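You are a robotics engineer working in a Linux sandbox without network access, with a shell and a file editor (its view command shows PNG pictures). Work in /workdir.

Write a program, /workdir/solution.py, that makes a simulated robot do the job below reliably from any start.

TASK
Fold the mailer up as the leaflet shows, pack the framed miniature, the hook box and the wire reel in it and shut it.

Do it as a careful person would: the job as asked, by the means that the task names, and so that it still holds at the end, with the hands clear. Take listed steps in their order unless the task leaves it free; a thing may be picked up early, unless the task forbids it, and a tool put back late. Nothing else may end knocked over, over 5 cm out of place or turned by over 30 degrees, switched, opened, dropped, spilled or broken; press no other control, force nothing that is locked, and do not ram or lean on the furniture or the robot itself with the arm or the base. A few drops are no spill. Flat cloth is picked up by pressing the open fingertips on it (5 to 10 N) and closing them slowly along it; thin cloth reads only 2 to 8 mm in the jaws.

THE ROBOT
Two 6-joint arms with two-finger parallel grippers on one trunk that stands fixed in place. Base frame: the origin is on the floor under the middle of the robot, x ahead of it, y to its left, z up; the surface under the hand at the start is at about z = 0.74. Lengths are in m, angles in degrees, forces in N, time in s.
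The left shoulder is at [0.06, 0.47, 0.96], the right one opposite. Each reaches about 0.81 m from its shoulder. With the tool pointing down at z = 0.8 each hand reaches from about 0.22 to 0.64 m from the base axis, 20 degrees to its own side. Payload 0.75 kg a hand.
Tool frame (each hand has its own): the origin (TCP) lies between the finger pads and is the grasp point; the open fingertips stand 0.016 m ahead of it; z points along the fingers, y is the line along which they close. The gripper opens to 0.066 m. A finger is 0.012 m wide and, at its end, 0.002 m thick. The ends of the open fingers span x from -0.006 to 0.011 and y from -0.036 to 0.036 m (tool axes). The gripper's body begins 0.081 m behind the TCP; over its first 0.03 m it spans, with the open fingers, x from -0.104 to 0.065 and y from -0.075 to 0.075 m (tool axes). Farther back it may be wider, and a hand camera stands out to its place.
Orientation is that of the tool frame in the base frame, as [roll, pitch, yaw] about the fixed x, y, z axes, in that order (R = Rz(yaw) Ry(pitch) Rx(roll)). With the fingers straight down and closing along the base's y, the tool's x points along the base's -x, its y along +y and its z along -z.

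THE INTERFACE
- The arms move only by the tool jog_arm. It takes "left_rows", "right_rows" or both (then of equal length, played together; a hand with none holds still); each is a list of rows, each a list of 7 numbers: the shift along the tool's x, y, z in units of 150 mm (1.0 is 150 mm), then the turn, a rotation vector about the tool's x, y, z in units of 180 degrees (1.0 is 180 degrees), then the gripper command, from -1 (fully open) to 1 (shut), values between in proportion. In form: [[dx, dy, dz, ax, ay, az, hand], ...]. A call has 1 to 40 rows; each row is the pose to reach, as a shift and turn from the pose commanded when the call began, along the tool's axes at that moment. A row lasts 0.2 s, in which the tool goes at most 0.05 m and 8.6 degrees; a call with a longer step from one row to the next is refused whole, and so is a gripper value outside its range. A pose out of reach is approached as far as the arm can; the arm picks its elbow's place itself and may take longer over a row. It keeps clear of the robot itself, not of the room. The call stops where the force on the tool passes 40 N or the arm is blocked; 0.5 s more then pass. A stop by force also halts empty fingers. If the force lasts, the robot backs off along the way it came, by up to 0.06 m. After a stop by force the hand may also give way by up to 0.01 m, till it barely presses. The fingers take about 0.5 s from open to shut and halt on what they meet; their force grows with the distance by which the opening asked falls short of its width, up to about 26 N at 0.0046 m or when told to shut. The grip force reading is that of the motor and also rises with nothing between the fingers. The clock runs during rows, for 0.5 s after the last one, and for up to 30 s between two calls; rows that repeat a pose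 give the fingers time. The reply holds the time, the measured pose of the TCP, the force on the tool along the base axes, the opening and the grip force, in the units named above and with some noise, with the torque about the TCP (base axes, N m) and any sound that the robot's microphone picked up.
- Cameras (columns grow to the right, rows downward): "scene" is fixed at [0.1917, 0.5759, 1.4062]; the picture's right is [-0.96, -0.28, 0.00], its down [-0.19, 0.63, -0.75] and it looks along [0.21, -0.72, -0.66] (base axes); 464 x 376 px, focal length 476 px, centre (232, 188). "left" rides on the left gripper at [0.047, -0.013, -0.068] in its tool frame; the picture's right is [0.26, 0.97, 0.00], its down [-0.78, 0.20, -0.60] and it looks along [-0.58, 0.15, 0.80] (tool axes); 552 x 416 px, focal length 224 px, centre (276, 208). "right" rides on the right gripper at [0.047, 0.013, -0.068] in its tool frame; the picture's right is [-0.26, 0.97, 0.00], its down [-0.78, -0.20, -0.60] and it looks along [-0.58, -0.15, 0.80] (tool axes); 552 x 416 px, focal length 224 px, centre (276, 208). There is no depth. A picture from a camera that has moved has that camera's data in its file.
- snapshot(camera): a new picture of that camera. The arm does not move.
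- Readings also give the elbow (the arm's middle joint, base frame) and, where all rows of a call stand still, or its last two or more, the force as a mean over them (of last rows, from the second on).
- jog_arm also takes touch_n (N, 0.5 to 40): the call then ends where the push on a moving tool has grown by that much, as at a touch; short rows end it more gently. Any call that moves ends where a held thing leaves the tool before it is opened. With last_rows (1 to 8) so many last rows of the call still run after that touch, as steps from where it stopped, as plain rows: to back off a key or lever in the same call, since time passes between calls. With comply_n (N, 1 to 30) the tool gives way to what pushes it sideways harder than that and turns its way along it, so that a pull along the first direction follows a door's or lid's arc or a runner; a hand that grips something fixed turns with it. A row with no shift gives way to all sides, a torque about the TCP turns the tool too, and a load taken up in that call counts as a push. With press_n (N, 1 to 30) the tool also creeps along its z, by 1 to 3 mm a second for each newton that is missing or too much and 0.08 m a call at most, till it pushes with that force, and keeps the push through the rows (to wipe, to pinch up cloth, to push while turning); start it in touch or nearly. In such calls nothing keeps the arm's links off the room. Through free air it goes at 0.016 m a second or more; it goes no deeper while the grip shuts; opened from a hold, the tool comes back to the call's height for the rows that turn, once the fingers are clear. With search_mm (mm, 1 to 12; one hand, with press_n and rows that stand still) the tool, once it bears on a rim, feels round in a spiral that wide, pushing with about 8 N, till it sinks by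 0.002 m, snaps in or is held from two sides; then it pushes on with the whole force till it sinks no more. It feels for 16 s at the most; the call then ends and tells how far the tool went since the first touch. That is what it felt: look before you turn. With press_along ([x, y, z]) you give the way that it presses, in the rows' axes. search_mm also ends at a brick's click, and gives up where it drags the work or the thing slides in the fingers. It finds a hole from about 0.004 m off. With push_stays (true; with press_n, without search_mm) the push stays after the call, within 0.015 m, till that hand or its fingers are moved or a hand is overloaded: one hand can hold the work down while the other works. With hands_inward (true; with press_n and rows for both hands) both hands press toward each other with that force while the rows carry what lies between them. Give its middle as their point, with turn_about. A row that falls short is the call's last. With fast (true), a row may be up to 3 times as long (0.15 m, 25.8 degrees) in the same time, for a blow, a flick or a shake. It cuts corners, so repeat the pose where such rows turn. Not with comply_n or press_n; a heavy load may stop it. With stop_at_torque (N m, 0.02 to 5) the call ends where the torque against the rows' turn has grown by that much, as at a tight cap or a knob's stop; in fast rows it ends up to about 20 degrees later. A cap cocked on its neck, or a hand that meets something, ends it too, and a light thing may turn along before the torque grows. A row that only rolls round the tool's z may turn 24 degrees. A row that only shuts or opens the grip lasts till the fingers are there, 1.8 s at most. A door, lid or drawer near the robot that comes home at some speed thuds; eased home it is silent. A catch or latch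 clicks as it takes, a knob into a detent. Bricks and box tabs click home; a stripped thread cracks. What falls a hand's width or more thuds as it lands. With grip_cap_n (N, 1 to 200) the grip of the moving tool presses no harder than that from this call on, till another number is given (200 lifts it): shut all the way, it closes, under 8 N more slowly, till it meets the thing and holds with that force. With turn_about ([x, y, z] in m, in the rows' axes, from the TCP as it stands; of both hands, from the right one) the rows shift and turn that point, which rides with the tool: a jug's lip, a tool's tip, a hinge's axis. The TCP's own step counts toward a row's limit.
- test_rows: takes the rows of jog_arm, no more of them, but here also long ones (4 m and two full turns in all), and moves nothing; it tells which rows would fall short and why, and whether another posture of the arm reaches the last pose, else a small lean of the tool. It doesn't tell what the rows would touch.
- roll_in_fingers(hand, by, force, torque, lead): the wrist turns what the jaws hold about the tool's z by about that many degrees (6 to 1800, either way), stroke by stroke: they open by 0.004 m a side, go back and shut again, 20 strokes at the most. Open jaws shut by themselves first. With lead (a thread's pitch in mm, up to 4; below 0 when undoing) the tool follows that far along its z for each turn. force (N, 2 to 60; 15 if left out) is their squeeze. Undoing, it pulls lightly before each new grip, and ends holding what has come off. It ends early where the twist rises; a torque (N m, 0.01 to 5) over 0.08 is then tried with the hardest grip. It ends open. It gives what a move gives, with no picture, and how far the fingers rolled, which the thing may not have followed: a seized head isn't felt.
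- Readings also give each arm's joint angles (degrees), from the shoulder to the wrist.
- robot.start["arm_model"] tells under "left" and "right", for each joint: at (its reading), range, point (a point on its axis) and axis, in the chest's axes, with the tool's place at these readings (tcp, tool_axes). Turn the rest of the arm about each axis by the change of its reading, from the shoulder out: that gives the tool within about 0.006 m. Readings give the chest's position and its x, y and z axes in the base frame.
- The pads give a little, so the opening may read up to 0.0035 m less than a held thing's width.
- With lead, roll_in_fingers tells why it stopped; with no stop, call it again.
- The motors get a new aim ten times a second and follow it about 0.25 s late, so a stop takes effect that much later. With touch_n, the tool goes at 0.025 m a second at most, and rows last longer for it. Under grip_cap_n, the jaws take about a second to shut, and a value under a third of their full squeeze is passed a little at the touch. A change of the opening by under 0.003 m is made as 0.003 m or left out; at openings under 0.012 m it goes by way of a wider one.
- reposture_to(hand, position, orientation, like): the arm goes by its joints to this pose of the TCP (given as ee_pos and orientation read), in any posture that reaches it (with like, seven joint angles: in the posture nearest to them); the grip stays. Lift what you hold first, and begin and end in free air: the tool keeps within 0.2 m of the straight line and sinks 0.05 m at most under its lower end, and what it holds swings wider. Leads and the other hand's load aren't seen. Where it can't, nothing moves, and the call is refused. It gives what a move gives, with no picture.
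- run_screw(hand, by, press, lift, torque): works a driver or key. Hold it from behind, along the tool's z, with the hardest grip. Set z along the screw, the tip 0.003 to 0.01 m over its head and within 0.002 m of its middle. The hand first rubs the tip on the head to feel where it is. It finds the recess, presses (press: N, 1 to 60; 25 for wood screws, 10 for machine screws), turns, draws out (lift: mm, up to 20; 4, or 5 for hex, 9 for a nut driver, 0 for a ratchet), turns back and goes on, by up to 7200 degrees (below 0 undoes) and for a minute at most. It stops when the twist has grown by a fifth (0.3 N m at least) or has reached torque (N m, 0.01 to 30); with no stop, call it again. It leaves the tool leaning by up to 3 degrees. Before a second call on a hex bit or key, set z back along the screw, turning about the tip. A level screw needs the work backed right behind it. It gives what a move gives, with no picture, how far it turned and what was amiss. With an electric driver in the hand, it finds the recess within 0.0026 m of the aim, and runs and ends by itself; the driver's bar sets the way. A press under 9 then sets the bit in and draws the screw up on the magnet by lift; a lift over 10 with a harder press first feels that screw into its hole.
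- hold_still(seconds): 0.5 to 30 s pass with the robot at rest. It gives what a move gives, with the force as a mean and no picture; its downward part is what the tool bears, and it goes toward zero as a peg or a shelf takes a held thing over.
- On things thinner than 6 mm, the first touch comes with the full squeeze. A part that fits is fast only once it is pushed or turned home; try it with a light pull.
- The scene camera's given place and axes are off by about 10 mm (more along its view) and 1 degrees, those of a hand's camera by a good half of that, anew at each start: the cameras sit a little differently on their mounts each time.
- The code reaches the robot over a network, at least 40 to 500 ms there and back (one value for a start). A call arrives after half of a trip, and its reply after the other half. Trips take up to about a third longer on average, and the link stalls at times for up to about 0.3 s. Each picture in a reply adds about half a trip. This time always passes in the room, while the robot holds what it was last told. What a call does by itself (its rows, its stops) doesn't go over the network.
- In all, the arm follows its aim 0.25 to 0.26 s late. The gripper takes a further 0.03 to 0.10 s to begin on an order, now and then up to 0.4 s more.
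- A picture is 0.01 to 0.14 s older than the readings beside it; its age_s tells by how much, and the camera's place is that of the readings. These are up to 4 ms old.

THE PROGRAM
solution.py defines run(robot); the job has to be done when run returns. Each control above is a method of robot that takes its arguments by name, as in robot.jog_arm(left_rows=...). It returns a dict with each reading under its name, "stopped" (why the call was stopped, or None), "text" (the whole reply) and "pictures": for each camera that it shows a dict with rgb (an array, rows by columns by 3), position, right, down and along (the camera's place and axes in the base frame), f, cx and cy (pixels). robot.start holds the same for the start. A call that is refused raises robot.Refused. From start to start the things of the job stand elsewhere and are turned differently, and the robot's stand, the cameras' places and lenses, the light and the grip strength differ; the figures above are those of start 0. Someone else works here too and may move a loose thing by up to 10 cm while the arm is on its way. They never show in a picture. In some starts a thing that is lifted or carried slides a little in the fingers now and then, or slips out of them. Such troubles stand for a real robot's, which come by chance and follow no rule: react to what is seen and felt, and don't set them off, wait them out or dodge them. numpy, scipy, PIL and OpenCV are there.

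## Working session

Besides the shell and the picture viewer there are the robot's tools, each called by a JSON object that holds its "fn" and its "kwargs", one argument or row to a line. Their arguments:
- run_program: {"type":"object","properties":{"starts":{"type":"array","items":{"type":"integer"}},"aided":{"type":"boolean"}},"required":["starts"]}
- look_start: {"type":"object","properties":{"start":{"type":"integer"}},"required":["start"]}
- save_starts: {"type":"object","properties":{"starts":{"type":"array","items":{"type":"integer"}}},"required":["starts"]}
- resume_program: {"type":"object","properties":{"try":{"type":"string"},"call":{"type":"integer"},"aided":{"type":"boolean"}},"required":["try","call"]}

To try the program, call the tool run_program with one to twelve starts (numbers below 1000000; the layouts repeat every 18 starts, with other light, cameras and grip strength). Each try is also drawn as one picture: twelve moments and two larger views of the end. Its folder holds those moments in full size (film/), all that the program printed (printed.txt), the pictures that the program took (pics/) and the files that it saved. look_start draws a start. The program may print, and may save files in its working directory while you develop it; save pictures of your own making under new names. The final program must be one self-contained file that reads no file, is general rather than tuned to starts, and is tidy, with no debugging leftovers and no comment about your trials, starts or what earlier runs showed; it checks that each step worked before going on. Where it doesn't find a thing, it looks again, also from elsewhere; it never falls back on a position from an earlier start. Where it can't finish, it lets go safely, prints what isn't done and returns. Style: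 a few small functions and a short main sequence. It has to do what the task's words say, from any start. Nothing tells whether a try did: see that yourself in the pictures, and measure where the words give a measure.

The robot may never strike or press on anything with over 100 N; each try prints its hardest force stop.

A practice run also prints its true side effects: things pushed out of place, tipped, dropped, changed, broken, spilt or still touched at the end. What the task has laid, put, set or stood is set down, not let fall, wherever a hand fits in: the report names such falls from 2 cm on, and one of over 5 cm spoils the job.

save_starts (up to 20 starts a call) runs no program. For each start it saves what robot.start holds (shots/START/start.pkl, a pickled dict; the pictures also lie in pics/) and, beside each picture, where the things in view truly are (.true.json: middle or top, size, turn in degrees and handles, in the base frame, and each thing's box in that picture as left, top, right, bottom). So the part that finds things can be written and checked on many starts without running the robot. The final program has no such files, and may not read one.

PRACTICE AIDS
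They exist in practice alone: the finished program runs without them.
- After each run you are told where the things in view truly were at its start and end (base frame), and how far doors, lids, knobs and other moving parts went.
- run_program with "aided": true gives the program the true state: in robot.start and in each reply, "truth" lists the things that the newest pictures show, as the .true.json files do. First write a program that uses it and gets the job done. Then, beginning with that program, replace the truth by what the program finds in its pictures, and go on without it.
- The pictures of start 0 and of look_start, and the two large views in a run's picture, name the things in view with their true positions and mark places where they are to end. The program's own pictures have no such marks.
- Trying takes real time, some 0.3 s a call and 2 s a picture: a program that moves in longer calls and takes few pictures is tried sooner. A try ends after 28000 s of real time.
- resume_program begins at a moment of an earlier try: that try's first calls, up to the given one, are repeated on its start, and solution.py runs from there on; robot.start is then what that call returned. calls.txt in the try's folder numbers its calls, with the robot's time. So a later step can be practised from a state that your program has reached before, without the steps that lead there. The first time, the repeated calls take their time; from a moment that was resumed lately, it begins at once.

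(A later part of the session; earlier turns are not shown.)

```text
truly, parts that move: mailer right wall top turns from 90 (shut) to 0 (open) degrees: 0 at the start, -0.1 to 97.4 on the way, 84.4 at the end; mailer right outer wall turns from 90 (shut) to 0 (open) degrees: -0 at the start, -0.1 to 90.4 on the way, 89.6 at the end; mailer right inner wall turns from 90 (shut) to 0 (open) degrees: 0 at the start, -0.1 to 107.6 on the way, 94.9 at the end; mailer right front ear turns from 90 (shut) to 0 (open) degrees: -0 at the start, -13.6 to 153.9 on the way, 89.5 at the end; mailer left front ear turns from 90 (shut) to 0 (open) degrees: -0 at the start, -13.6 to 149.7 on the way, 89.5 at the end; mailer right back ear turns from 90 (shut) to 0 (open) degrees: 0 at the start, 0 to 156.1 on the way, 89.5 at the end; mailer left outer wall turns from 90 (shut) to 0 (open) degrees: -0 at the start, -0.1 to 90.4 on the way, 89.6 at the end; mailer left wall top turns from 90 (shut) to 0 (open) degrees: 0 at the start, 0 to 94.9 on the way, 83.5 at the end
10 TROUBLE the fingertips do not rest where they should

start 163: the program ran to its end; ended at 1533 s after 772 calls; force stops 0; side effects: none; picture: runs/074_start163/film.png
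truly, at the start (base frame, m): mailer middle [0.355, -0.106, 0.741], turned -110.0 degrees; framed miniature middle [0.609, 0.253, 0.748], turned 102.0 degrees; mailer inside top [0.359, -0.108, 0.743], turned -110.0 degrees; hook box middle [0.546, -0.343, 0.748], turned 56.0 degrees; wire reel middle [0.325, -0.419, 0.748], turned 32.0 degrees; mailer left front ear middle [0.318, 0.038, 0.741], turned to -0.0 degrees (shut 90.0, open 0.0); mailer left outer wall middle [0.401, 0.021, 0.741], turned to -0.0 degrees (shut 90.0, open 0.0); mailer left wall top middle [0.412, 0.053, 0.741], turned to 0.0 degrees (shut 90.0, open 0.0); mailer left inner wall middle [0.424, 0.086, 0.741], turned to 0.0 degrees (shut 90.0, open 0.0); mailer front wall middle [0.275, -0.078, 0.741], turned to -0.0 degrees (shut 90.0, open 0.0); mailer left back ear middle [0.476, -0.018, 0.741], turned to 0.0 degrees (shut 90.0, open 0.0); mailer right back ear middle [0.393, -0.251, 0.741], turned to 0.0 degrees (shut 90.0, open 0.0); mailer right lid wing middle [0.476, -0.272, 0.741], turned to 0.0 degrees (shut 90.0, open 0.0); mailer back wall middle [0.436, -0.135, 0.741], turned to -0.0 degrees (shut 90.0, open 0.0); mailer right wall top middle [0.298, -0.266, 0.741], turned to 0.0 degrees (shut 90.0, open 0.0); mailer right outer wall middle [0.31, -0.234, 0.741], turned to -0.0 degrees (shut 90.0, open 0.0)
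truly, at the end (base frame, m): mailer middle [0.366, -0.008, 0.741], turned -90.0 degrees; framed miniature middle [0.371, 0.026, 0.751], turned -179.0 degrees; mailer inside top [0.37, -0.008, 0.743], turned -90.0 degrees; hook box middle [0.398, -0.044, 0.751], turned 91.0 degrees; wire reel middle [0.353, -0.047, 0.751], turned 51.0 degrees; mailer right wall top middle [0.366, -0.109, 0.805], turned to 82.3 degrees (shut 90.0, open 0.0); mailer left wall top middle [0.366, 0.092, 0.805], turned to 81.8 degrees (shut 90.0, open 0.0); mailer right outer wall middle [0.366, -0.112, 0.773], turned to 89.6 degrees (shut 90.0, open 0.0); mailer left outer wall middle [0.366, 0.095, 0.773], turned to 89.6 degrees (shut 90.0, open 0.0); mailer right inner wall middle [0.366, -0.105, 0.774], turned to 97.0 degrees (shut 90.0, open 0.0); mailer right lid wing middle [0.367, -0.097, 0.779], turned to 98.0 degrees (shut 90.0, open 0.0); mailer left inner wall middle [0.366, 0.088, 0.775], turned to 97.5 degrees (shut 90.0, open 0.0); mailer left lid wing middle [0.367, 0.081, 0.779], turned to 97.4 degrees (shut 90.0, open 0.0); mailer lid middle [0.366, -0.008, 0.802], turned to 91.5 degrees (shut 90.0, open 0.0); mailer front wall middle [0.311, -0.008, 0.773], turned to 89.3 degrees (shut 90.0, open 0.0); mailer tuck flap middle [0.314, -0.008, 0.772], turned to 88.1 degrees (shut 90.0, open 0.0)
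truly, parts that move: mailer left front ear turns from 90 (shut) to 0 (open) degrees: -0 at the start, -11.9 to 152.4 on the way, 89.5 at the end; mailer left outer wall turns from 90 (shut) to 0 (open) degrees: -0 at the start, -0.1 to 91.4 on the way, 89.6 at the end; mailer left wall top turns from 90 (shut) to 0 (open) degrees: 0 at the start, -0.1 to 87 on the way, 81.8 at the end; mailer left inner wall turns from 90 (shut) to 0 (open) degrees: 0 at the start, -0.1 to 111.1 on the way, 97.5 at the end; mailer front wall turns from 90 (shut) to 0 (open) degrees: -0 at the start, -0 to 140.7 on the way, 89.3 at the end; mailer left back ear turns from 90 (shut) to 0 (open) degrees: 0 at the start, 0 to 159.7 on the way, 89.5 at the end; mailer right back ear turns from 90 (shut) to 0 (open) degrees: 0 at the start, 0 to 154 on the way, 89.5 at the end; mailer right lid wing turns from 90 (shut) to 0 (open) degrees: 0 at the start, 0 to 166.6 on the way, 98 at the end

start 164: the program ran to its end; ended at 1772 s after 754 calls; force stops 0; side effects: none; picture: runs/074_start164/film.png
truly, at the start (base frame, m): mailer middle [0.348, -0.009, 0.741], turned -86.0 degrees; framed miniature middle [0.528, 0.241, 0.748], turned 60.0 degrees; mailer inside top [0.352, -0.008, 0.743], turned -86.0 degrees; hook box middle [0.414, -0.351, 0.748], turned -44.0 degrees; wire reel middle [0.52, -0.318, 0.748], turned -110.0 degrees; mailer right inner wall middle [0.363, -0.212, 0.741], turned to 0.0 degrees (shut 90.0, open 0.0); mailer right wall top middle [0.36, -0.178, 0.741], turned to 0.0 degrees (shut 90.0, open 0.0); mailer right outer wall middle [0.358, -0.143, 0.741], turned to -0.0 degrees (shut 90.0, open 0.0); mailer left outer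 wall middle [0.339, 0.126, 0.741], turned to -0.0 degrees (shut 90.0, open 0.0); mailer left wall top middle [0.336, 0.161, 0.741], turned to 0.0 degrees (shut 90.0, open 0.0); mailer right back ear middle [0.441, -0.126, 0.741], turned to 0.0 degrees (shut 90.0, open 0.0); mailer left back ear middle [0.423, 0.121, 0.741], turned to 0.0 degrees (shut 90.0, open 0.0); mailer right front ear middle [0.273, -0.138, 0.741], turned to -0.0 degrees (shut 90.0, open 0.0); mailer left front ear middle [0.255, 0.109, 0.741], turned to -0.0 degrees (shut 90.0, open 0.0); mailer left inner wall middle [0.334, 0.195, 0.741], turned to 0.0 degrees (shut 90.0, open 0.0); mailer back wall middle [0.434, -0.003, 0.741], turned to -0.0 degrees (shut 90.0, open 0.0)
truly, at the end (base frame, m): mailer middle [0.369, -0.02, 0.741], turned -91.0 degrees; framed miniature middle [0.376, 0.015, 0.751], turned 180.0 degrees; mailer inside top [0.373, -0.02, 0.743], turned -91.0 degrees; hook box middle [0.401, -0.057, 0.751], turned 89.0 degrees; wire reel middle [0.353, -0.062, 0.751], turned -103.0 degrees; mailer right wall top middle [0.367, -0.12, 0.805], turned to 82.3 degrees (shut 90.0, open 0.0); mailer left wall top middle [0.37, 0.08, 0.805], turned to 81.0 degrees (shut 90.0, open 0.0); mailer right outer wall middle [0.367, -0.123, 0.773], turned to 89.6 degrees (shut 90.0, open 0.0); mailer right inner wall middle [0.367, -0.116, 0.774], turned to 96.9 degrees (shut 90.0, open 0.0); mailer left outer wall middle [0.371, 0.084, 0.773], turned to 89.6 degrees (shut 90.0, open 0.0); mailer right lid wing middle [0.368, -0.108, 0.779], turned to 98.7 degrees (shut 90.0, open 0.0); mailer left inner wall middle [0.37, 0.077, 0.775], turned to 98.3 degrees (shut 90.0, open 0.0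); mailer left lid wing middle [0.372, 0.07, 0.779], turned to 96.3 degrees (shut 90.0, open 0.0); mailer right back ear middle [0.396, -0.12, 0.771], turned to 89.5 degrees (shut 90.0, open 0.0); mailer lid middle [0.369, -0.02, 0.802], turned to 91.5 degrees (shut 90.0, open 0.0); mailer front wall middle [0.314, -0.019, 0.773], turned to 89.4 degrees (shut 90.0, open 0.0)
truly, parts that move: mailer right inner wall turns from 90 (shut) to 0 (open) degrees: 0 at the start, 0 to 109.6 on the way, 96.9 at the end; mailer right wall top turns from 90 (shut) to 0 (open) degrees: 0 at the start, 0 to 95.4 on the way, 82.3 at the end; mailer right outer wall turns from 90 (shut) to 0 (open) degrees: -0 at the start, -0.1 to 90.5 on the way, 89.6 at the end; mailer left outer wall turns from 90 (shut) to 0 (open) degrees: -0 at the start, -0.1 to 90.4 on the way, 89.6 at the end; mailer left wall top turns from 90 (shut) to 0 (open) degrees: 0 at the start, -0.1 to 91 on the way, 81 at the end; mailer right back ear turns from 90 (shut) to 0 (open) degrees: 0 at the start, 0 to 152.5 on the way, 89.5 at the end; mailer left back ear turns from 90 (shut) to 0 (open) degrees: 0 at the start, 0 to 152.3 on the way, 89.5 at the end; mailer right front ear turns from 90 (shut) to 0 (open) degrees: -0 at the start, -15.8 to 151.7 on the way, 89.5 at the end

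start 165: the program ran to its end; ended at 1503 s after 754 calls; force stops 0; side effects: none; picture: runs/074_start165/film.png
truly, at the start (base frame, m): mailer middle [0.351, -0.139, 0.741], turned -87.0 degrees; framed miniature middle [0.48, 0.224, 0.748], turned 70.0 degrees; mailer inside top [0.355, -0.139, 0.743], turned -87.0 degrees; hook box middle [0.345, -0.463, 0.748], turned 5.0 degrees; wire reel middle [0.267, -0.407, 0.748], turned 126.0 degrees; mailer left front ear middle [0.261, -0.019, 0.741], turned to -0.0 degrees (shut 90.0, open 0.0); mailer left outer wall middle [0.345, -0.004, 0.741], turned to -0.0 degrees (shut 90.0, open 0.0); mailer left wall top middle [0.343, 0.031, 0.741], turned to 0.0 degrees (shut 90.0, open 0.0); mailer left inner wall middle [0.341, 0.065, 0.741], turned to 0.0 degrees (shut 90.0, open 0.0); mailer front wall middle [0.266, -0.143, 0.741], turned to 0.0 degrees (shut 90.0, open 0.0); mailer left back ear middle [0.429, -0.011, 0.741], turned to 0.0 degrees (shut 90.0, open 0.0); mailer back wall middle [0.436, -0.135, 0.741], turned to -0.0 degrees (shut 90.0, open 0.0); mailer left lid wing middle [0.515, -0.016, 0.741], turned to 0.0 degrees (shut 90.0, open 0.0); mailer right front ear middle [0.273, -0.267, 0.741], turned to -0.0 degrees (shut 90.0, open 0.0); mailer right inner wall middle [0.36, -0.343, 0.741], turned to 0.0 degrees (shut 90.0, open 0.0); mailer lid middle [0.52, -0.131, 0.741], turned to -0.0 degrees (shut 90.0, open 0.0)
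truly, at the end (base frame, m): mailer middle [0.365, -0.01, 0.741], turned -90.0 degrees; framed miniature middle [0.366, 0.024, 0.751], turned -179.0 degrees; mailer inside top [0.369, -0.01, 0.743], turned -90.0 degrees; hook box middle [0.395, -0.045, 0.751], turned 91.0 degrees; wire reel middle [0.343, -0.05, 0.751], turned -111.0 degrees; mailer right wall top middle [0.365, -0.111, 0.805], turned to 79.9 degrees (shut 90.0, open 0.0); mailer left wall top middle [0.365, 0.09, 0.805], turned to 79.7 degrees (shut 90.0, open 0.0); mailer right outer wall middle [0.365, -0.114, 0.773], turned to 89.6 degrees (shut 90.0, open 0.0); mailer left outer wall middle [0.365, 0.093, 0.773], turned to 89.6 degrees (shut 90.0, open 0.0); mailer right inner wall middle [0.365, -0.107, 0.775], turned to 99.4 degrees (shut 90.0, open 0.0); mailer right lid wing middle [0.366, -0.1, 0.779], turned to 96.6 degrees (shut 90.0, open 0.0); mailer left inner wall middle [0.365, 0.086, 0.775], turned to 99.5 degrees (shut 90.0, open 0.0); mailer left lid wing middle [0.366, 0.078, 0.779], turned to 99.7 degrees (shut 90.0, open 0.0); mailer right back ear middle [0.394, -0.111, 0.771], turned to 89.5 degrees (shut 90.0, open 0.0); mailer lid middle [0.365, -0.01, 0.802], turned to 91.5 degrees (shut 90.0, open 0.0); mailer front wall middle [0.31, -0.01, 0.773], turned to 89.3 degrees (shut 90.0, open 0.0)
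truly, parts that move: mailer left front ear turns from 90 (shut) to 0 (open) degrees: -0 at the start, -14.7 to 154.1 on the way, 89.5 at the end; mailer left outer wall turns from 90 (shut) to 0 (open) degrees: -0 at the start, -0.1 to 91.7 on the way, 89.6 at the end; mailer left wall top turns from 90 (shut) to 0 (open) degrees: 0 at the start, -0.1 to 86.3 on the way, 79.7 at the end; mailer left inner wall turns from 90 (shut) to 0 (open) degrees: 0 at the start, -0.1 to 111.2 on the way, 99.5 at the end; mailer front wall turns from 90 (shut) to 0 (open) degrees: 0 at the start, 0 to 142 on the way, 89.3 at the end; mailer left back ear turns from 90 (shut) to 0 (open) degrees: 0 at the start, 0 to 158.8 on the way, 89.6 at the end; mailer back wall turns from 90 (shut) to 0 (open) degrees: -0 at the start, -0 to 91.1 on the way, 91 at the end; mailer left lid wing turns from 90 (shut) to 0 (open) degrees: 0 at the start, -0.2 to 169.5 on the way, 99.7 at the end

start 167: the program ran to its end; ended at 1462 s after 770 calls; force stops 0; side effects: none; picture: runs/074_start167/film.png
truly, at the start (base frame, m): mailer middle [0.289, -0.073, 0.741], turned -79.0 degrees; framed miniature middle [0.417, 0.254, 0.748], turned -23.0 degrees; mailer inside top [0.293, -0.072, 0.743], turned -79.0 degrees; hook box middle [0.593, -0.318, 0.748], turned -97.0 degrees; wire reel middle [0.441, -0.28, 0.748], turned 117.0 degrees; mailer left outer wall middle [0.263, 0.059, 0.741], turned to -0.0 degrees (shut 90.0, open 0.0); mailer left wall top middle [0.256, 0.093, 0.741], turned to 0.0 degrees (shut 90.0, open 0.0); mailer left back ear middle [0.347, 0.065, 0.741], turned to 0.0 degrees (shut 90.0, open 0.0); mailer left inner wall middle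 [0.249, 0.127, 0.741], turned to 0.0 degrees (shut 90.0, open 0.0); mailer left front ear middle [0.182, 0.031, 0.741], turned to -0.0 degrees (shut 90.0, open 0.0); mailer back wall middle [0.373, -0.056, 0.741], turned to -0.0 degrees (shut 90.0, open 0.0); mailer left lid wing middle [0.433, 0.073, 0.741], turned to 0.0 degrees (shut 90.0, open 0.0); mailer front wall middle [0.206, -0.09, 0.741], turned to 0.0 degrees (shut 90.0, open 0.0); mailer right inner wall middle [0.33, -0.273, 0.741], turned to 0.0 degrees (shut 90.0, open 0.0); mailer right wall top middle [0.323, -0.24, 0.741], turned to 0.0 degrees (shut 90.0, open 0.0); mailer lid middle [0.456, -0.04, 0.741], turned to -0.0 degrees (shut 90.0, open 0.0)
truly, at the end (base frame, m): mailer right wall top middle [0.312, 0.078, 0.805], turned to 79.1 degrees (shut 90.0, open 0.0); mailer left wall top middle [0.318, 0.278, 0.805], turned to 80.4 degrees (shut 90.0, open 0.0); mailer left front ear middle [0.287, 0.279, 0.772], turned to 89.5 degrees (shut 90.0, open 0.0); mailer right outer wall middle [0.312, 0.074, 0.773], turned to 89.7 degrees (shut 90.0, open 0.0); mailer right lid wing middle [0.313, 0.086, 0.779], turned to 89.1 degrees (shut 90.0, open 0.0); mailer left outer wall middle [0.318, 0.281, 0.773], turned to 89.6 degrees (shut 90.0, open 0.0); mailer right inner wall middle [0.312, 0.082, 0.775], turned to 100.1 degrees (shut 90.0, open 0.0); mailer left inner wall middle [0.318, 0.274, 0.775], turned to 98.9 degrees (shut 90.0, open 0.0); mailer left lid wing middle [0.319, 0.268, 0.779], turned to 93.3 degrees (shut 90.0, open 0.0); mailer lid middle [0.315, 0.178, 0.802], turned to 91.5 degrees (shut 90.0, open 0.0); mailer front wall middle [0.26, 0.179, 0.773], turned to 89.3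 degrees (shut 90.0, open 0.0); mailer tuck flap middle [0.263, 0.179, 0.772], turned to 88.1 degrees (shut 90.0, open 0.0); mailer back wall middle [0.368, 0.176, 0.773], turned to 91.0 degrees (shut 90.0, open 0.0)
truly, parts that move: mailer left outer wall turns from 90 (shut) to 0 (open) degrees: -0 at the start, -0 to 91.9 on the way, 89.6 at the end; mailer left wall top turns from 90 (shut) to 0 (open) degrees: 0 at the start, 0 to 94.9 on the way, 80.4 at the end; mailer left back ear turns from 90 (shut) to 0 (open) degrees: 0 at the start, 0 to 157.4 on the way, 89.5 at the end; mailer left inner wall turns from 90 (shut) to 0 (open) degrees: 0 at the start, -0.1 to 111.4 on the way, 98.9 at the end; mailer left front ear turns from 90 (shut) to 0 (open) degrees: -0 at the start, -18.2 to 149.2 on the way, 89.5 at the end; mailer back wall turns from 90 (shut) to 0 (open) degrees: -0 at the start, -0 to 92.5 on the way, 91 at the end; mailer left lid wing turns from 90 (shut) to 0 (open) degrees: 0 at the start, -0.1 to 159.3 on the way, 93.3 at the end; mailer front wall turns from 90 (shut) to 0 (open) degrees: 0 at the start, 0 to 143.1 on the way, 89.3 at the end
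10 TROUBLE the fingertips do not rest where they should

start 170: the program ran to its end; ended at 1517 s after 807 calls; force stops 0; side effects: none; picture: runs/074_start170/film.png
truly, at the start (base frame, m): mailer middle [0.345, -0.097, 0.741], turned -72.0 degrees; framed miniature middle [0.51, 0.212, 0.748], turned -38.0 degrees; mailer inside top [0.349, -0.096, 0.743], turned -72.0 degrees; hook box middle [0.369, -0.446, 0.748], turned 32.0 degrees; wire reel middle [0.526, -0.281, 0.748], turned 23.0 degrees; mailer left outer wall middle [0.303, 0.031, 0.741], turned to -0.0 degrees (shut 90.0, open 0.0); mailer left back ear middle [0.387, 0.047, 0.741], turned to 0.0 degrees (shut 90.0, open 0.0); mailer left wall top middle [0.292, 0.065, 0.741], turned to 0.0 degrees (shut 90.0, open 0.0); mailer left inner wall middle [0.282, 0.097, 0.741], turned to 0.0 degrees (shut 90.0, open 0.0); mailer back wall middle [0.427, -0.07, 0.741], turned to -0.0 degrees (shut 90.0, open 0.0); mailer left front ear middle [0.227, -0.005, 0.741], turned to -0.0 degrees (shut 90.0, open 0.0); mailer left lid wing middle [0.471, 0.066, 0.741], turned to 0.0 degrees (shut 90.0, open 0.0); mailer front wall middle [0.264, -0.123, 0.741], turned to 0.0 degrees (shut 90.0, open 0.0); mailer lid middle [0.506, -0.044, 0.741], turned to -0.0 degrees (shut 90.0, open 0.0); mailer right inner wall middle [0.409, -0.291, 0.741], turned to 0.0 degrees (shut 90.0, open 0.0); mailer right wall top middle [0.398, -0.258, 0.741], turned to 0.0 degrees (shut 90.0, open 0.0)
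truly, at the end (base frame, m): mailer middle [0.367, -0.027, 0.741], turned -91.0 degrees; framed miniature middle [0.365, 0.008, 0.751], turned -180.0 degrees; mailer inside top [0.371, -0.027, 0.743], turned -91.0 degrees; hook box middle [0.399, -0.066, 0.751], turned 89.0 degrees; wire reel middle [0.353, -0.069, 0.751], turned 24.0 degrees; mailer left wall top middle [0.369, 0.073, 0.805], turned to 87.8 degrees (shut 90.0, open 0.0); mailer right wall top middle [0.366, -0.128, 0.805], turned to 83.6 degrees (shut 90.0, open 0.0); mailer left outer wall middle [0.369, 0.076, 0.773], turned to 89.6 degrees (shut 90.0, open 0.0); mailer right outer wall middle [0.366, -0.131, 0.773], turned to 89.6 degrees (shut 90.0, open 0.0); mailer left inner wall middle [0.369, 0.069, 0.774], turned to 91.6 degrees (shut 90.0, open 0.0); mailer left lid wing middle [0.37, 0.061, 0.779], turned to 98.2 degrees (shut 90.0, open 0.0); mailer right inner wall middle [0.366, -0.124, 0.774], turned to 95.7 degrees (shut 90.0, open 0.0); mailer right lid wing middle [0.367, -0.117, 0.779], turned to 95.6 degrees (shut 90.0, open 0.0); mailer lid middle [0.368, -0.027, 0.802], turned to 91.5 degrees (shut 90.0, open 0.0); mailer front wall middle [0.313, -0.027, 0.773], turned to 89.4 degrees (shut 90.0, open 0.0); mailer tuck flap middle [0.316, -0.027, 0.772], turned to 88.1 degrees (shut 90.0, open 0.0)
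truly, parts that move: mailer left outer wall turns from 90 (shut) to 0 (open) degrees: -0 at the start, -0 to 90.6 on the way, 89.6 at the end; mailer left back ear turns from 90 (shut) to 0 (open) degrees: 0 at the start, 0 to 154.9 on the way, 89.5 at the end; mailer left wall top turns from 90 (shut) to 0 (open) degrees: 0 at the start, 0 to 90.5 on the way, 87.8 at the end; mailer left inner wall turns from 90 (shut) to 0 (open) degrees: 0 at the start, 0 to 108.9 on the way, 91.6 at the end; mailer back wall turns from 90 (shut) to 0 (open) degrees: -0 at the start, -0 to 91.3 on the way, 91 at the end; mailer left front ear turns from 90 (shut) to 0 (open) degrees: -0 at the start, -14.2 to 150.2 on the way, 89.5 at the end; mailer left lid wing turns from 90 (shut) to 0 (open) degrees: 0 at the start, -2.1 to 166.7 on the way, 98.2 at the end; mailer front wall turns from 90 (shut) to 0 (open) degrees: 0 at the start, 0 to 141.8 on the way, 89.4 at the end
the framed miniature is not in the fingers

start 172: the program ran to its end; ended at 1781 s after 771 calls; force stops 0; side effects: none; picture: runs/074_start172/film.png
truly, at the start (base frame, m): mailer middle [0.311, -0.074, 0.741], turned -112.0 degrees; framed miniature middle [0.548, 0.225, 0.748], turned -102.0 degrees; mailer inside top [0.315, -0.076, 0.743], turned -112.0 degrees; hook box middle [0.452, -0.336, 0.748], turned -164.0 degrees; wire reel middle [0.354, -0.363, 0.748], turned -69.0 degrees; mailer left front ear middle [0.279, 0.072, 0.741], turned to -0.0 degrees (shut 90.0, open 0.0); mailer left outer wall middle [0.361, 0.051, 0.741], turned to -0.0 degrees (shut 90.0, open 0.0); mailer front wall middle [0.232, -0.043, 0.741], turned to -0.0 degrees (shut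 90.0, open 0.0); mailer left wall top middle [0.374, 0.083, 0.741], turned to 0.0 degrees (shut 90.0, open 0.0); mailer left inner wall middle [0.387, 0.115, 0.741], turned to 0.0 degrees (shut 90.0, open 0.0); mailer left back ear middle [0.435, 0.01, 0.741], turned to 0.0 degrees (shut 90.0, open 0.0); mailer back wall middle [0.391, -0.106, 0.741], turned to -0.0 degrees (shut 90.0, open 0.0); mailer right lid wing middle [0.426, -0.244, 0.741], turned to 0.0 degrees (shut 90.0, open 0.0); mailer right back ear middle [0.343, -0.22, 0.741], turned to 0.0 degrees (shut 90.0, open 0.0); mailer right outer wall middle [0.261, -0.2, 0.741], turned to -0.0 degrees (shut 90.0, open 0.0); mailer left lid wing middle [0.511, -0.03, 0.741], turned to 0.0 degrees (shut 90.0, open 0.0)
truly, at the end (base frame, m): mailer middle [0.369, -0.01, 0.741], turned -90.0 degrees; framed miniature middle [0.375, 0.025, 0.751], turned 180.0 degrees; mailer inside top [0.373, -0.01, 0.743], turned -90.0 degrees; hook box middle [0.401, -0.045, 0.751], turned -91.0 degrees; wire reel middle [0.352, -0.049, 0.751], turned -69.0 degrees; mailer right wall top middle [0.369, -0.111, 0.805], turned to 81.4 degrees (shut 90.0, open 0.0); mailer left wall top middle [0.369, 0.09, 0.805], turned to 88.8 degrees (shut 90.0, open 0.0); mailer right outer wall middle [0.369, -0.114, 0.773], turned to 89.6 degrees (shut 90.0, open 0.0); mailer left outer wall middle [0.369, 0.093, 0.773], turned to 89.6 degrees (shut 90.0, open 0.0); mailer right inner wall middle [0.369, -0.107, 0.775], turned to 97.9 degrees (shut 90.0, open 0.0); mailer right lid wing middle [0.37, -0.098, 0.779], turned to 99.9 degrees (shut 90.0, open 0.0); mailer left inner wall middle [0.369, 0.086, 0.774], turned to 90.5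 degrees (shut 90.0, open 0.0); mailer left lid wing middle [0.37, 0.079, 0.779], turned to 97.1 degrees (shut 90.0, open 0.0); mailer lid middle [0.369, -0.01, 0.802], turned to 91.5 degrees (shut 90.0, open 0.0); mailer front wall middle [0.315, -0.01, 0.773], turned to 89.4 degrees (shut 90.0, open 0.0); mailer tuck flap middle [0.318, -0.01, 0.772], turned to 88.1 degrees (shut 90.0, open 0.0)
truly, parts that move: mailer left front ear turns from 90 (shut) to 0 (open) degrees: -0 at the start, -18.5 to 153.6 on the way, 89.5 at the end; mailer left outer wall turns from 90 (shut) to 0 (open) degrees: -0 at the start, -0.1 to 90.4 on the way, 89.6 at the end; mailer front wall turns from 90 (shut) to 0 (open) degrees: -0 at the start, -0 to 143.2 on the way, 89.4 at the end; mailer left wall top turns from 90 (shut) to 0 (open) degrees: 0 at the start, -0.1 to 90.9 on the way, 88.8 at the end; mailer left inner wall turns from 90 (shut) to 0 (open) degrees: 0 at the start, -0.1 to 110.3 on the way, 90.5 at the end; mailer left back ear turns from 90 (shut) to 0 (open) degrees: 0 at the start, 0 to 152.6 on the way, 89.5 at the end; mailer back wall turns from 90 (shut) to 0 (open) degrees: -0 at the start, -0 to 92.5 on the way, 91 at the end; mailer right lid wing turns from 90 (shut) to 0 (open) degrees: 0 at the start, 0 to 169.4 on the way, 99.9 at the end
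the framed miniature is not in the fingers

start 174: the program ran to its end; ended at 1487 s after 770 calls; force stops 0; side effects: none; picture: runs/074_start174/film.png
truly, at the start (base frame, m): mailer middle [0.364, 0.034, 0.741], turned -95.0 degrees; framed miniature middle [0.494, 0.285, 0.748], turned -132.0 degrees; mailer inside top [0.368, 0.033, 0.743], turned -95.0 degrees; hook box middle [0.426, -0.427, 0.748], turned 130.0 degrees; wire reel middle [0.395, -0.274, 0.748], turned -78.0 degrees; mailer right inner wall middle [0.345, -0.17, 0.741], turned to 0.0 degrees (shut 90.0, open 0.0); mailer right wall top middle [0.348, -0.135, 0.741], turned to 0.0 degrees (shut 90.0, open 0.0); mailer right outer wall middle [0.351, -0.101, 0.741], turned to -0.0 degrees (shut 90.0, open 0.0); mailer front wall middle [0.279, 0.042, 0.741], turned to 0.0 degrees (shut 90.0, open 0.0); mailer right front ear middle [0.268, -0.082, 0.741], turned to -0.0 degrees (shut 90.0, open 0.0); mailer left front ear middle [0.292, 0.165, 0.741], turned to -0.0 degrees (shut 90.0, open 0.0); mailer right back ear middle [0.436, -0.097, 0.741], turned to 0.0 degrees (shut 90.0, open 0.0); mailer left outer wall middle [0.376, 0.168, 0.741], turned to -0.0 degrees (shut 90.0, open 0.0); mailer left wall top middle [0.38, 0.203, 0.741], turned to 0.0 degrees (shut 90.0, open 0.0); mailer back wall middle [0.449, 0.026, 0.741], turned to -0.0 degrees (shut 90.0, open 0.0); mailer left inner wall middle [0.383, 0.237, 0.741], turned to 0.0 degrees (shut 90.0, open 0.0)
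truly, at the end (base frame, m): mailer right wall top middle [0.323, 0.087, 0.805], turned to 80.1 degrees (shut 90.0, open 0.0); mailer left wall top middle [0.334, 0.287, 0.805], turned to 81.5 degrees (shut 90.0, open 0.0); mailer right outer wall middle [0.323, 0.083, 0.773], turned to 89.7 degrees (shut 90.0, open 0.0); mailer right lid wing middle [0.325, 0.094, 0.779], turned to 88.7 degrees (shut 90.0, open 0.0); mailer right inner wall middle [0.323, 0.09, 0.775], turned to 99.4 degrees (shut 90.0, open 0.0); mailer left front ear middle [0.303, 0.288, 0.772], turned to 89.5 degrees (shut 90.0, open 0.0); mailer left outer wall middle [0.334, 0.29, 0.773], turned to 89.6 degrees (shut 90.0, open 0.0); mailer left inner wall middle [0.334, 0.283, 0.775], turned to 97.8 degrees (shut 90.0, open 0.0); mailer left lid wing middle [0.335, 0.277, 0.779], turned to 94.0 degrees (shut 90.0, open 0.0); mailer lid middle [0.329, 0.187, 0.802], turned to 91.5 degrees (shut 90.0, open 0.0); mailer front wall middle [0.274, 0.19, 0.773], turned to 89.3 degrees (shut 90.0, open 0.0); mailer tuck flap middle [0.277, 0.189, 0.772], turned to 88.1 degrees (shut 90.0, open 0.0); mailer back wall middle [0.382, 0.184, 0.773], turned to 91.0 degrees (shut 90.0, open 0.0)
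truly, parts that move: mailer right inner wall turns from 90 (shut) to 0 (open) degrees: 0 at the start, -0.1 to 106.8 on the way, 99.4 at the end; mailer right wall top turns from 90 (shut) to 0 (open) degrees: 0 at the start, -0.1 to 87.4 on the way, 80.1 at the end; mailer right outer wall turns from 90 (shut) to 0 (open) degrees: -0 at the start, -0.1 to 90.4 on the way, 89.7 at the end; mailer front wall turns from 90 (shut) to 0 (open) degrees: 0 at the start, 0 to 142.6 on the way, 89.3 at the end; mailer right front ear turns from 90 (shut) to 0 (open) degrees: -0 at the start, -16.8 to 149.7 on the way, 89.5 at the end; mailer left front ear turns from 90 (shut) to 0 (open) degrees: -0 at the start, -16.8 to 155.5 on the way, 89.5 at the end; mailer right back ear turns from 90 (shut) to 0 (open) degrees: 0 at the start, 0 to 154.4 on the way, 89.5 at the end; mailer left outer wall turns from 90 (shut) to 0 (open) degrees: -0 at the start, -0.1 to 91.7 on the way, 89.6 at the end
10 TROUBLE the fingertips do not rest where they should

start 175: the program ran to its end; ended at 1493 s after 759 calls; force stops 0; side effects: none; picture: runs/074_start175/film.png
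truly, at the start (base frame, m): mailer middle [0.373, -0.07, 0.741], turned -112.0 degrees; framed miniature middle [0.577, 0.225, 0.748], turned 132.0 degrees; mailer inside top [0.377, -0.071, 0.743], turned -112.0 degrees; hook box middle [0.41, -0.302, 0.748], turned 94.0 degrees; wire reel middle [0.27, -0.367, 0.748], turned -136.0 degrees; mailer right inner wall middle [0.295, -0.259, 0.741], turned to 0.0 degrees (shut 90.0, open 0.0); mailer right back ear middle [0.404, -0.216, 0.741], turned to 0.0 degrees (shut 90.0, open 0.0); mailer right wall top middle [0.308, -0.227, 0.741], turned to 0.0 degrees (shut 90.0, open 0.0); mailer right outer wall middle [0.322, -0.195, 0.741], turned to -0.0 degrees (shut 90.0, open 0.0); mailer left front ear middle [0.342, 0.076, 0.741], turned to -0.0 degrees (shut 90.0, open 0.0); mailer right lid wing middle [0.486, -0.241, 0.741], turned to 0.0 degrees (shut 90.0, open 0.0); mailer front wall middle [0.294, -0.038, 0.741], turned to 0.0 degrees (shut 90.0, open 0.0); mailer left outer wall middle [0.424, 0.055, 0.741], turned to -0.0 degrees (shut 90.0, open 0.0); mailer right front ear middle [0.248, -0.152, 0.741], turned to -0.0 degrees (shut 90.0, open 0.0); mailer left wall top middle [0.438, 0.087, 0.741], turned to 0.0 degrees (shut 90.0, open 0.0); mailer left inner wall middle [0.451, 0.119, 0.741], turned to 0.0 degrees (shut 90.0, open 0.0)
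truly, at the end (base frame, m): mailer middle [0.358, -0.012, 0.741], turned -91.0 degrees; framed miniature middle [0.364, 0.022, 0.751], turned 180.0 degrees; mailer inside top [0.362, -0.012, 0.743], turned -91.0 degrees; hook box middle [0.39, -0.048, 0.751], turned 90.0 degrees; wire reel middle [0.342, -0.053, 0.751], turned -71.0 degrees; mailer right wall top middle [0.357, -0.113, 0.805], turned to 83.3 degrees (shut 90.0, open 0.0); mailer left wall top middle [0.359, 0.088, 0.805], turned to 78.2 degrees (shut 90.0, open 0.0); mailer right front ear middle [0.326, -0.112, 0.772], turned to 89.5 degrees (shut 90.0, open 0.0); mailer right outer wall middle [0.357, -0.116, 0.773], turned to 89.6 degrees (shut 90.0, open 0.0); mailer left outer wall middle [0.359, 0.091, 0.773], turned to 89.7 degrees (shut 90.0, open 0.0); mailer right inner wall middle [0.357, -0.109, 0.774], turned to 96.0 degrees (shut 90.0, open 0.0); mailer right lid wing middle [0.358, -0.102, 0.779], turned to 95.7 degrees (shut 90.0, open 0.0); mailer left inner wall middle [0.359, 0.084, 0.775], turned to 101.0 degrees (shut 90.0, open 0.0); mailer left lid wing middle [0.36, 0.076, 0.779], turned to 97.7 degrees (shut 90.0, open 0.0); mailer right back ear middle [0.386, -0.113, 0.771], turned to 89.5 degrees (shut 90.0, open 0.0); mailer lid middle [0.358, -0.012, 0.802], turned to 91.5 degrees (shut 90.0, open 0.0)
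truly, parts that move: mailer right inner wall turns from 90 (shut) to 0 (open) degrees: 0 at the start, 0 to 99.7 on the way, 96 at the end; mailer right back ear turns from 90 (shut) to 0 (open) degrees: 0 at the start, 0 to 152.7 on the way, 89.5 at the end; mailer right wall top turns from 90 (shut) to 0 (open) degrees: 0 at the start, -0.1 to 97.8 on the way, 83.3 at the end; mailer right outer wall turns from 90 (shut) to 0 (open) degrees: -0 at the start, -0.1 to 90.4 on the way, 89.6 at the end; mailer left front ear turns from 90 (shut) to 0 (open) degrees: -0 at the start, -12.6 to 152.4 on the way, 89.5 at the end; mailer right lid wing turns from 90 (shut) to 0 (open) degrees: 0 at the start, 0 to 162.9 on the way, 95.7 at the end; mailer front wall turns from 90 (shut) to 0 (open) degrees: 0 at the start, 0 to 141 on the way, 89.3 at the end; mailer left outer wall turns from 90 (shut) to 0 (open) degrees: -0 at the start, -0.1 to 93.5 on the way, 89.7 at the end

start 177: the program ran to its end; ended at 1516 s after 798 calls; force stops 0; side effects: none; picture: runs/074_start177/film.png
truly, at the start (base frame, m): mailer middle [0.335, -0.147, 0.741], turned -87.0 degrees; framed miniature middle [0.483, 0.092, 0.748], turned -121.0 degrees; mailer inside top [0.339, -0.147, 0.743], turned -87.0 degrees; hook box middle [0.387, -0.427, 0.748], turned 168.0 degrees; wire reel middle [0.491, -0.365, 0.748], turned -72.0 degrees; mailer left wall top middle [0.327, 0.022, 0.741], turned to 0.0 degrees (shut 90.0, open 0.0); mailer left outer wall middle [0.329, -0.012, 0.741], turned to -0.0 degrees (shut 90.0, open 0.0); mailer left inner wall middle [0.325, 0.057, 0.741], turned to 0.0 degrees (shut 90.0, open 0.0); mailer left back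 ear middle [0.413, -0.02, 0.741], turned to 0.0 degrees (shut 90.0, open 0.0); mailer right inner wall middle [0.345, -0.351, 0.741], turned to 0.0 degrees (shut 90.0, open 0.0); mailer left front ear middle [0.245, -0.028, 0.741], turned to -0.0 degrees (shut 90.0, open 0.0); mailer right wall top middle [0.343, -0.317, 0.741], turned to 0.0 degrees (shut 90.0, open 0.0); mailer left lid wing middle [0.499, -0.024, 0.741], turned to 0.0 degrees (shut 90.0, open 0.0); mailer back wall middle [0.421, -0.143, 0.741], turned to -0.0 degrees (shut 90.0, open 0.0); mailer right outer wall middle [0.341, -0.282, 0.741], turned to -0.0 degrees (shut 90.0, open 0.0); mailer front wall middle [0.25, -0.151, 0.741], turned to 0.0 degrees (shut 90.0, open 0.0)
truly, at the end (base frame, m): mailer middle [0.373, -0.013, 0.741], turned -92.0 degrees; framed miniature middle [0.377, 0.023, 0.751], turned -3.0 degrees; mailer inside top [0.377, -0.013, 0.743], turned -92.0 degrees; hook box middle [0.404, -0.045, 0.751], turned -92.0 degrees; wire reel middle [0.355, -0.05, 0.751], turned -60.0 degrees; mailer right wall top middle [0.37, -0.113, 0.805], turned to 79.3 degrees (shut 90.0, open 0.0); mailer left wall top middle [0.376, 0.087, 0.805], turned to 80.2 degrees (shut 90.0, open 0.0); mailer right outer wall middle [0.37, -0.116, 0.773], turned to 89.7 degrees (shut 90.0, open 0.0); mailer left outer wall middle [0.376, 0.091, 0.773], turned to 89.6 degrees (shut 90.0, open 0.0); mailer right inner wall middle [0.37, -0.109, 0.775], turned to 99.9 degrees (shut 90.0, open 0.0); mailer right lid wing middle [0.372, -0.102, 0.779], turned to 97.9 degrees (shut 90.0, open 0.0); mailer left inner wall middle [0.376, 0.084, 0.775], turned to 99.1 degrees (shut 90.0, open 0.0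); mailer left lid wing middle [0.377, 0.076, 0.779], turned to 97.8 degrees (shut 90.0, open 0.0); mailer lid middle [0.374, -0.013, 0.802], turned to 91.5 degrees (shut 90.0, open 0.0); mailer front wall middle [0.319, -0.011, 0.773], turned to 89.3 degrees (shut 90.0, open 0.0); mailer tuck flap middle [0.322, -0.011, 0.772], turned to 88.1 degrees (shut 90.0, open 0.0)
truly, parts that move: mailer left wall top turns from 90 (shut) to 0 (open) degrees: 0 at the start, -0.1 to 86.2 on the way, 80.2 at the end; mailer left outer wall turns from 90 (shut) to 0 (open) degrees: -0 at the start, -0.1 to 90.7 on the way, 89.6 at the end; mailer left inner wall turns from 90 (shut) to 0 (open) degrees: 0 at the start, -0.1 to 106 on the way, 99.1 at the end; mailer left back ear turns from 90 (shut) to 0 (open) degrees: 0 at the start, 0 to 156.1 on the way, 89.5 at the end; mailer right inner wall turns from 90 (shut) to 0 (open) degrees: 0 at the start, 0 to 110.2 on the way, 99.9 at the end; mailer left front ear turns from 90 (shut) to 0 (open) degrees: -0 at the start, -18 to 148.8 on the way, 89.5 at the end; mailer right wall top turns from 90 (shut) to 0 (open) degrees: 0 at the start, 0 to 87.3 on the way, 79.3 at the end; mailer left lid wing turns from 90 (shut) to 0 (open) degrees: 0 at the start, -1.5 to 166.2 on the way, 97.8 at the end
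```

```bash
cd /workdir; ls; cat lg.sh; W=220 ./lg.sh 074_start162 10
```

```text
an1.py
an2.py
an3.py
an4.py
an5.py
an6.py
an7.py
build.sh
cal.pkl
cal.py
calib0.py
calib1.py
calib2.py
calib3.py
chk.py
clr.py
clr2.py
dry.py
e1.py
e10.py
e11.py
e12.py
e13.py
e14.py
e15.py
e16.py
e17.py
e18.py
e19.py
e2.py
e20.py
e21.py
e3.py
e4.py
e5.py
e6.py
e7.py
e8.py
e9.py
ed.py
fake.py
feas.py
kin.py
lg.sh
lib0.py
lib1.py
lib2.py
lk.py
mk.sh
model.py
mont.py
off.py
ops.py
pics
plot.py
res.sh
runs
shots
solution.py
src
src_058
src_059
src_064
src_065
src_066b
src_074
st.py
start0
t1.py
t2.py
t3.py
t4.py
t5.py
t6.py
t7.py
t8.py
t9.py
th.py
tips.py
v
vis.py
x1.py
#!/bin/bash
# lg.sh RUN FROM [TO]: log without the parking moves
sed -n "/===== $2/,/===== ${3:-99}/p" runs/$1/log.txt | grep -vE "^[0-9]+ t[0-9]+ [a-z_]+/park/(go|travel|settle)( [LR]\[[^ ]*\] e[^ ]* F[^ ]* w[0-9]+)? *$" | grep -vE "draw_back/(go|jaws) [LR][^ ]* e[^ ]* F[^ ]* w[0-9]+ *$" | grep -vE "/travel [LR][^ ]* e\[-?[0-3],-?[0-3],-?[0-3]\] F[^ ]* w[0-9]+ *$" | sed -E 's/^([0-9]+) t[0-9]+ ([a-z_<>]+\/)?/\1 /' | cut -c1-${W:-170}
# ===== 10 shut the lid
710 more_views/snap 
# look err [ 1.1 -0.5 -0.3] Lw 88/98 
711 press_wall_top/travel L[-10,142,104] e[-3,1,-4] F[-1,1,3] w0 
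712 press_wall_top/go L[0,99,76] e[0,1,0] F[-1,3,3] w0 
713 press_wall_top/go L[1,99,67] e[1,0,1] F[2,-1,14] w0 Lt=84 Li=95 W[-12,-41,97,12,0]
715 more_views/snap 
# look err [0.3 0.2 0.1] Lw 88/98 tuck 68/57 
716 tip_lid/travel R[81,-14,253] e[-1,1,-2] F[-6,-5,-2] w0 M[4,0,0,2,0]
717 tip_lid/go R[78,-13,143] e[-3,2,-2] F[1,0,2] w0 
718 tip_lid/go R[-18,-17,102] e[4,-2,1] F[2,0,5] w0 lid=62 back=91 W[-14,-41,96,11,0]
719 tip_lid/wait L[2,98,67] e[0,0,1] F[2,-2,16] w0 R[-19,-16,101] e[3,-1,0] F[2,1,3] w0 
720 tip_lid/go R[28,-16,215] e[1,-1,0] F[0,-1,-3] w0 Lt=86 Li=93 lid=36 M[2,0,-1,1,0]
724 more_views/snap 
725 more_views/travel R[0,-230,174] e[0,0,-1] F[-3,0,0] w66 F[4,26,-180,11,0]
727 more_views/snap 
729 park/travel R[-55,-200,174] e[0,0,-1] F[3,2,-1] w66 Lt=88 Li=92
732 more_views/snap 
# look err [ 0.1 -0.2  0.2] Lt 80/88 Lw 88/98 Li 99/91 tuck 68/57 
736 more_views/snap 
# look err [-0.  -0.2  0.3] Lt 80/88 Lw 88/98 Li 99/91 tuck 68/57 
738 shut_lid/go R[-28,-13,137] e[-1,2,-1] F[2,0,3] w55 lid=42
739 shut_lid/go R[-21,-11,117] e[-7,4,-1] F[-3,0,4] w35 Lt=90 lid=49 back=89 tuck=108
740 shut_lid/go R[-38,-11,82] e[-4,4,0] F[-3,0,4] w39 Li=90 lid=69 tuck=103
741 shut_lid/go R[-61,-15,70] e[1,0,-1] F[0,1,4] w66 Lt=91 Li=88 lid=92 tuck=88
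742 shut_lid/wait L[2,98,66] e[-1,0,0] F[2,-2,15] w0 Lt=95 Li=86
743 shut_lid/go R[-57,-16,103] e[0,-1,0] F[-1,0,-2] w66 
744 park/go R[-55,-15,129] e[2,0,-1] F[0,1,-2] w66 back=91
747 more_views/snap 
750 more_views/snap 
755 more_views/snap 
# look err [ 0.4 -0.7 -0. ] Lt 80/95 Lw 88/98 Li 99/85 lid 85/92 
758 park/go L[3,96,127] e[-1,0,-3] F[1,0,-4] w0 M[5,22,0,34,18] F[6,43,-179,51,18] W[-10,-19,97,31,19]
759 park/travel L[-56,200,174] e[-1,0,-1] F[4,-3,-1] w66 Lt=93 Rw=89 M[-60,174,1,57,29] F[-50,154,-177,55,29] W[-69,107,91,34,29]
760 press/travel R[-32,-15,123] e[-1,0,-2] F[-2,-5,-1] w0 W[-70,109,91,33,29]
761 press/go R[-32,-14,75] e[-2,1,-2] F[0,1,3] w0 M[-62,175,1,57,29] F[-52,155,-177,55,29]
762 press/go R[-35,-17,57] e[-5,-2,-8] F[0,0,2] w0 
# PRINT 10 TROUBLE the fingertips do not rest where they should
765 draw_back/go L[-58,229,238] e[1,1,-1] F[0,-1,-4] w66 Lt=80 Li=99 M[-71,243,-3,107,50] F[-60,225,-175,98,50] W[-82,189,87,63,50]
766 park/go L[-59,229,239] e[1,1,0] F[1,-1,-4] w66 M[-71,245,-3,108,51] F[-61,227,-175,98,51] W[-82,192,87,63,51]
767 park/travel L[-55,200,175] e[0,0,0] F[0,0,2] w66 Lt=78 M[-49,185,0,1,0] F[-40,166,177,11,0] W[-61,115,91,11,0]
769 park/travel R[-55,-200,175] e[0,0,0] F[3,2,-1] w66 Li=101
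771 more_views/snap 
# look err [-1.  -0.4  0.5] lid 86/91 Lw 88/97 Rw 100/89 
773 press_wall_top/go L[1,100,75] e[1,2,-1] F[-3,2,2] w0 
774 press_wall_top/go L[1,98,68] e[1,0,2] F[3,-2,17] w0 Lt=83 Li=96
778 press/go R[-31,-16,72] e[-1,-1,-5] F[-1,-1,2] w0 
779 press/go R[-31,-16,62] e[-1,-1,-3] F[3,5,9] w0 
# state Rt=84 Ro=90 Ri=95 Rfe=90 Lfe=90 Rbe=90 Lo=90 Lt=84 Li=96 front=89 Lbe=90 Rw=89 lid=92 back=91 tuck=88 Lw=97 spot [317.  174.1   1.1] cpu 2
```

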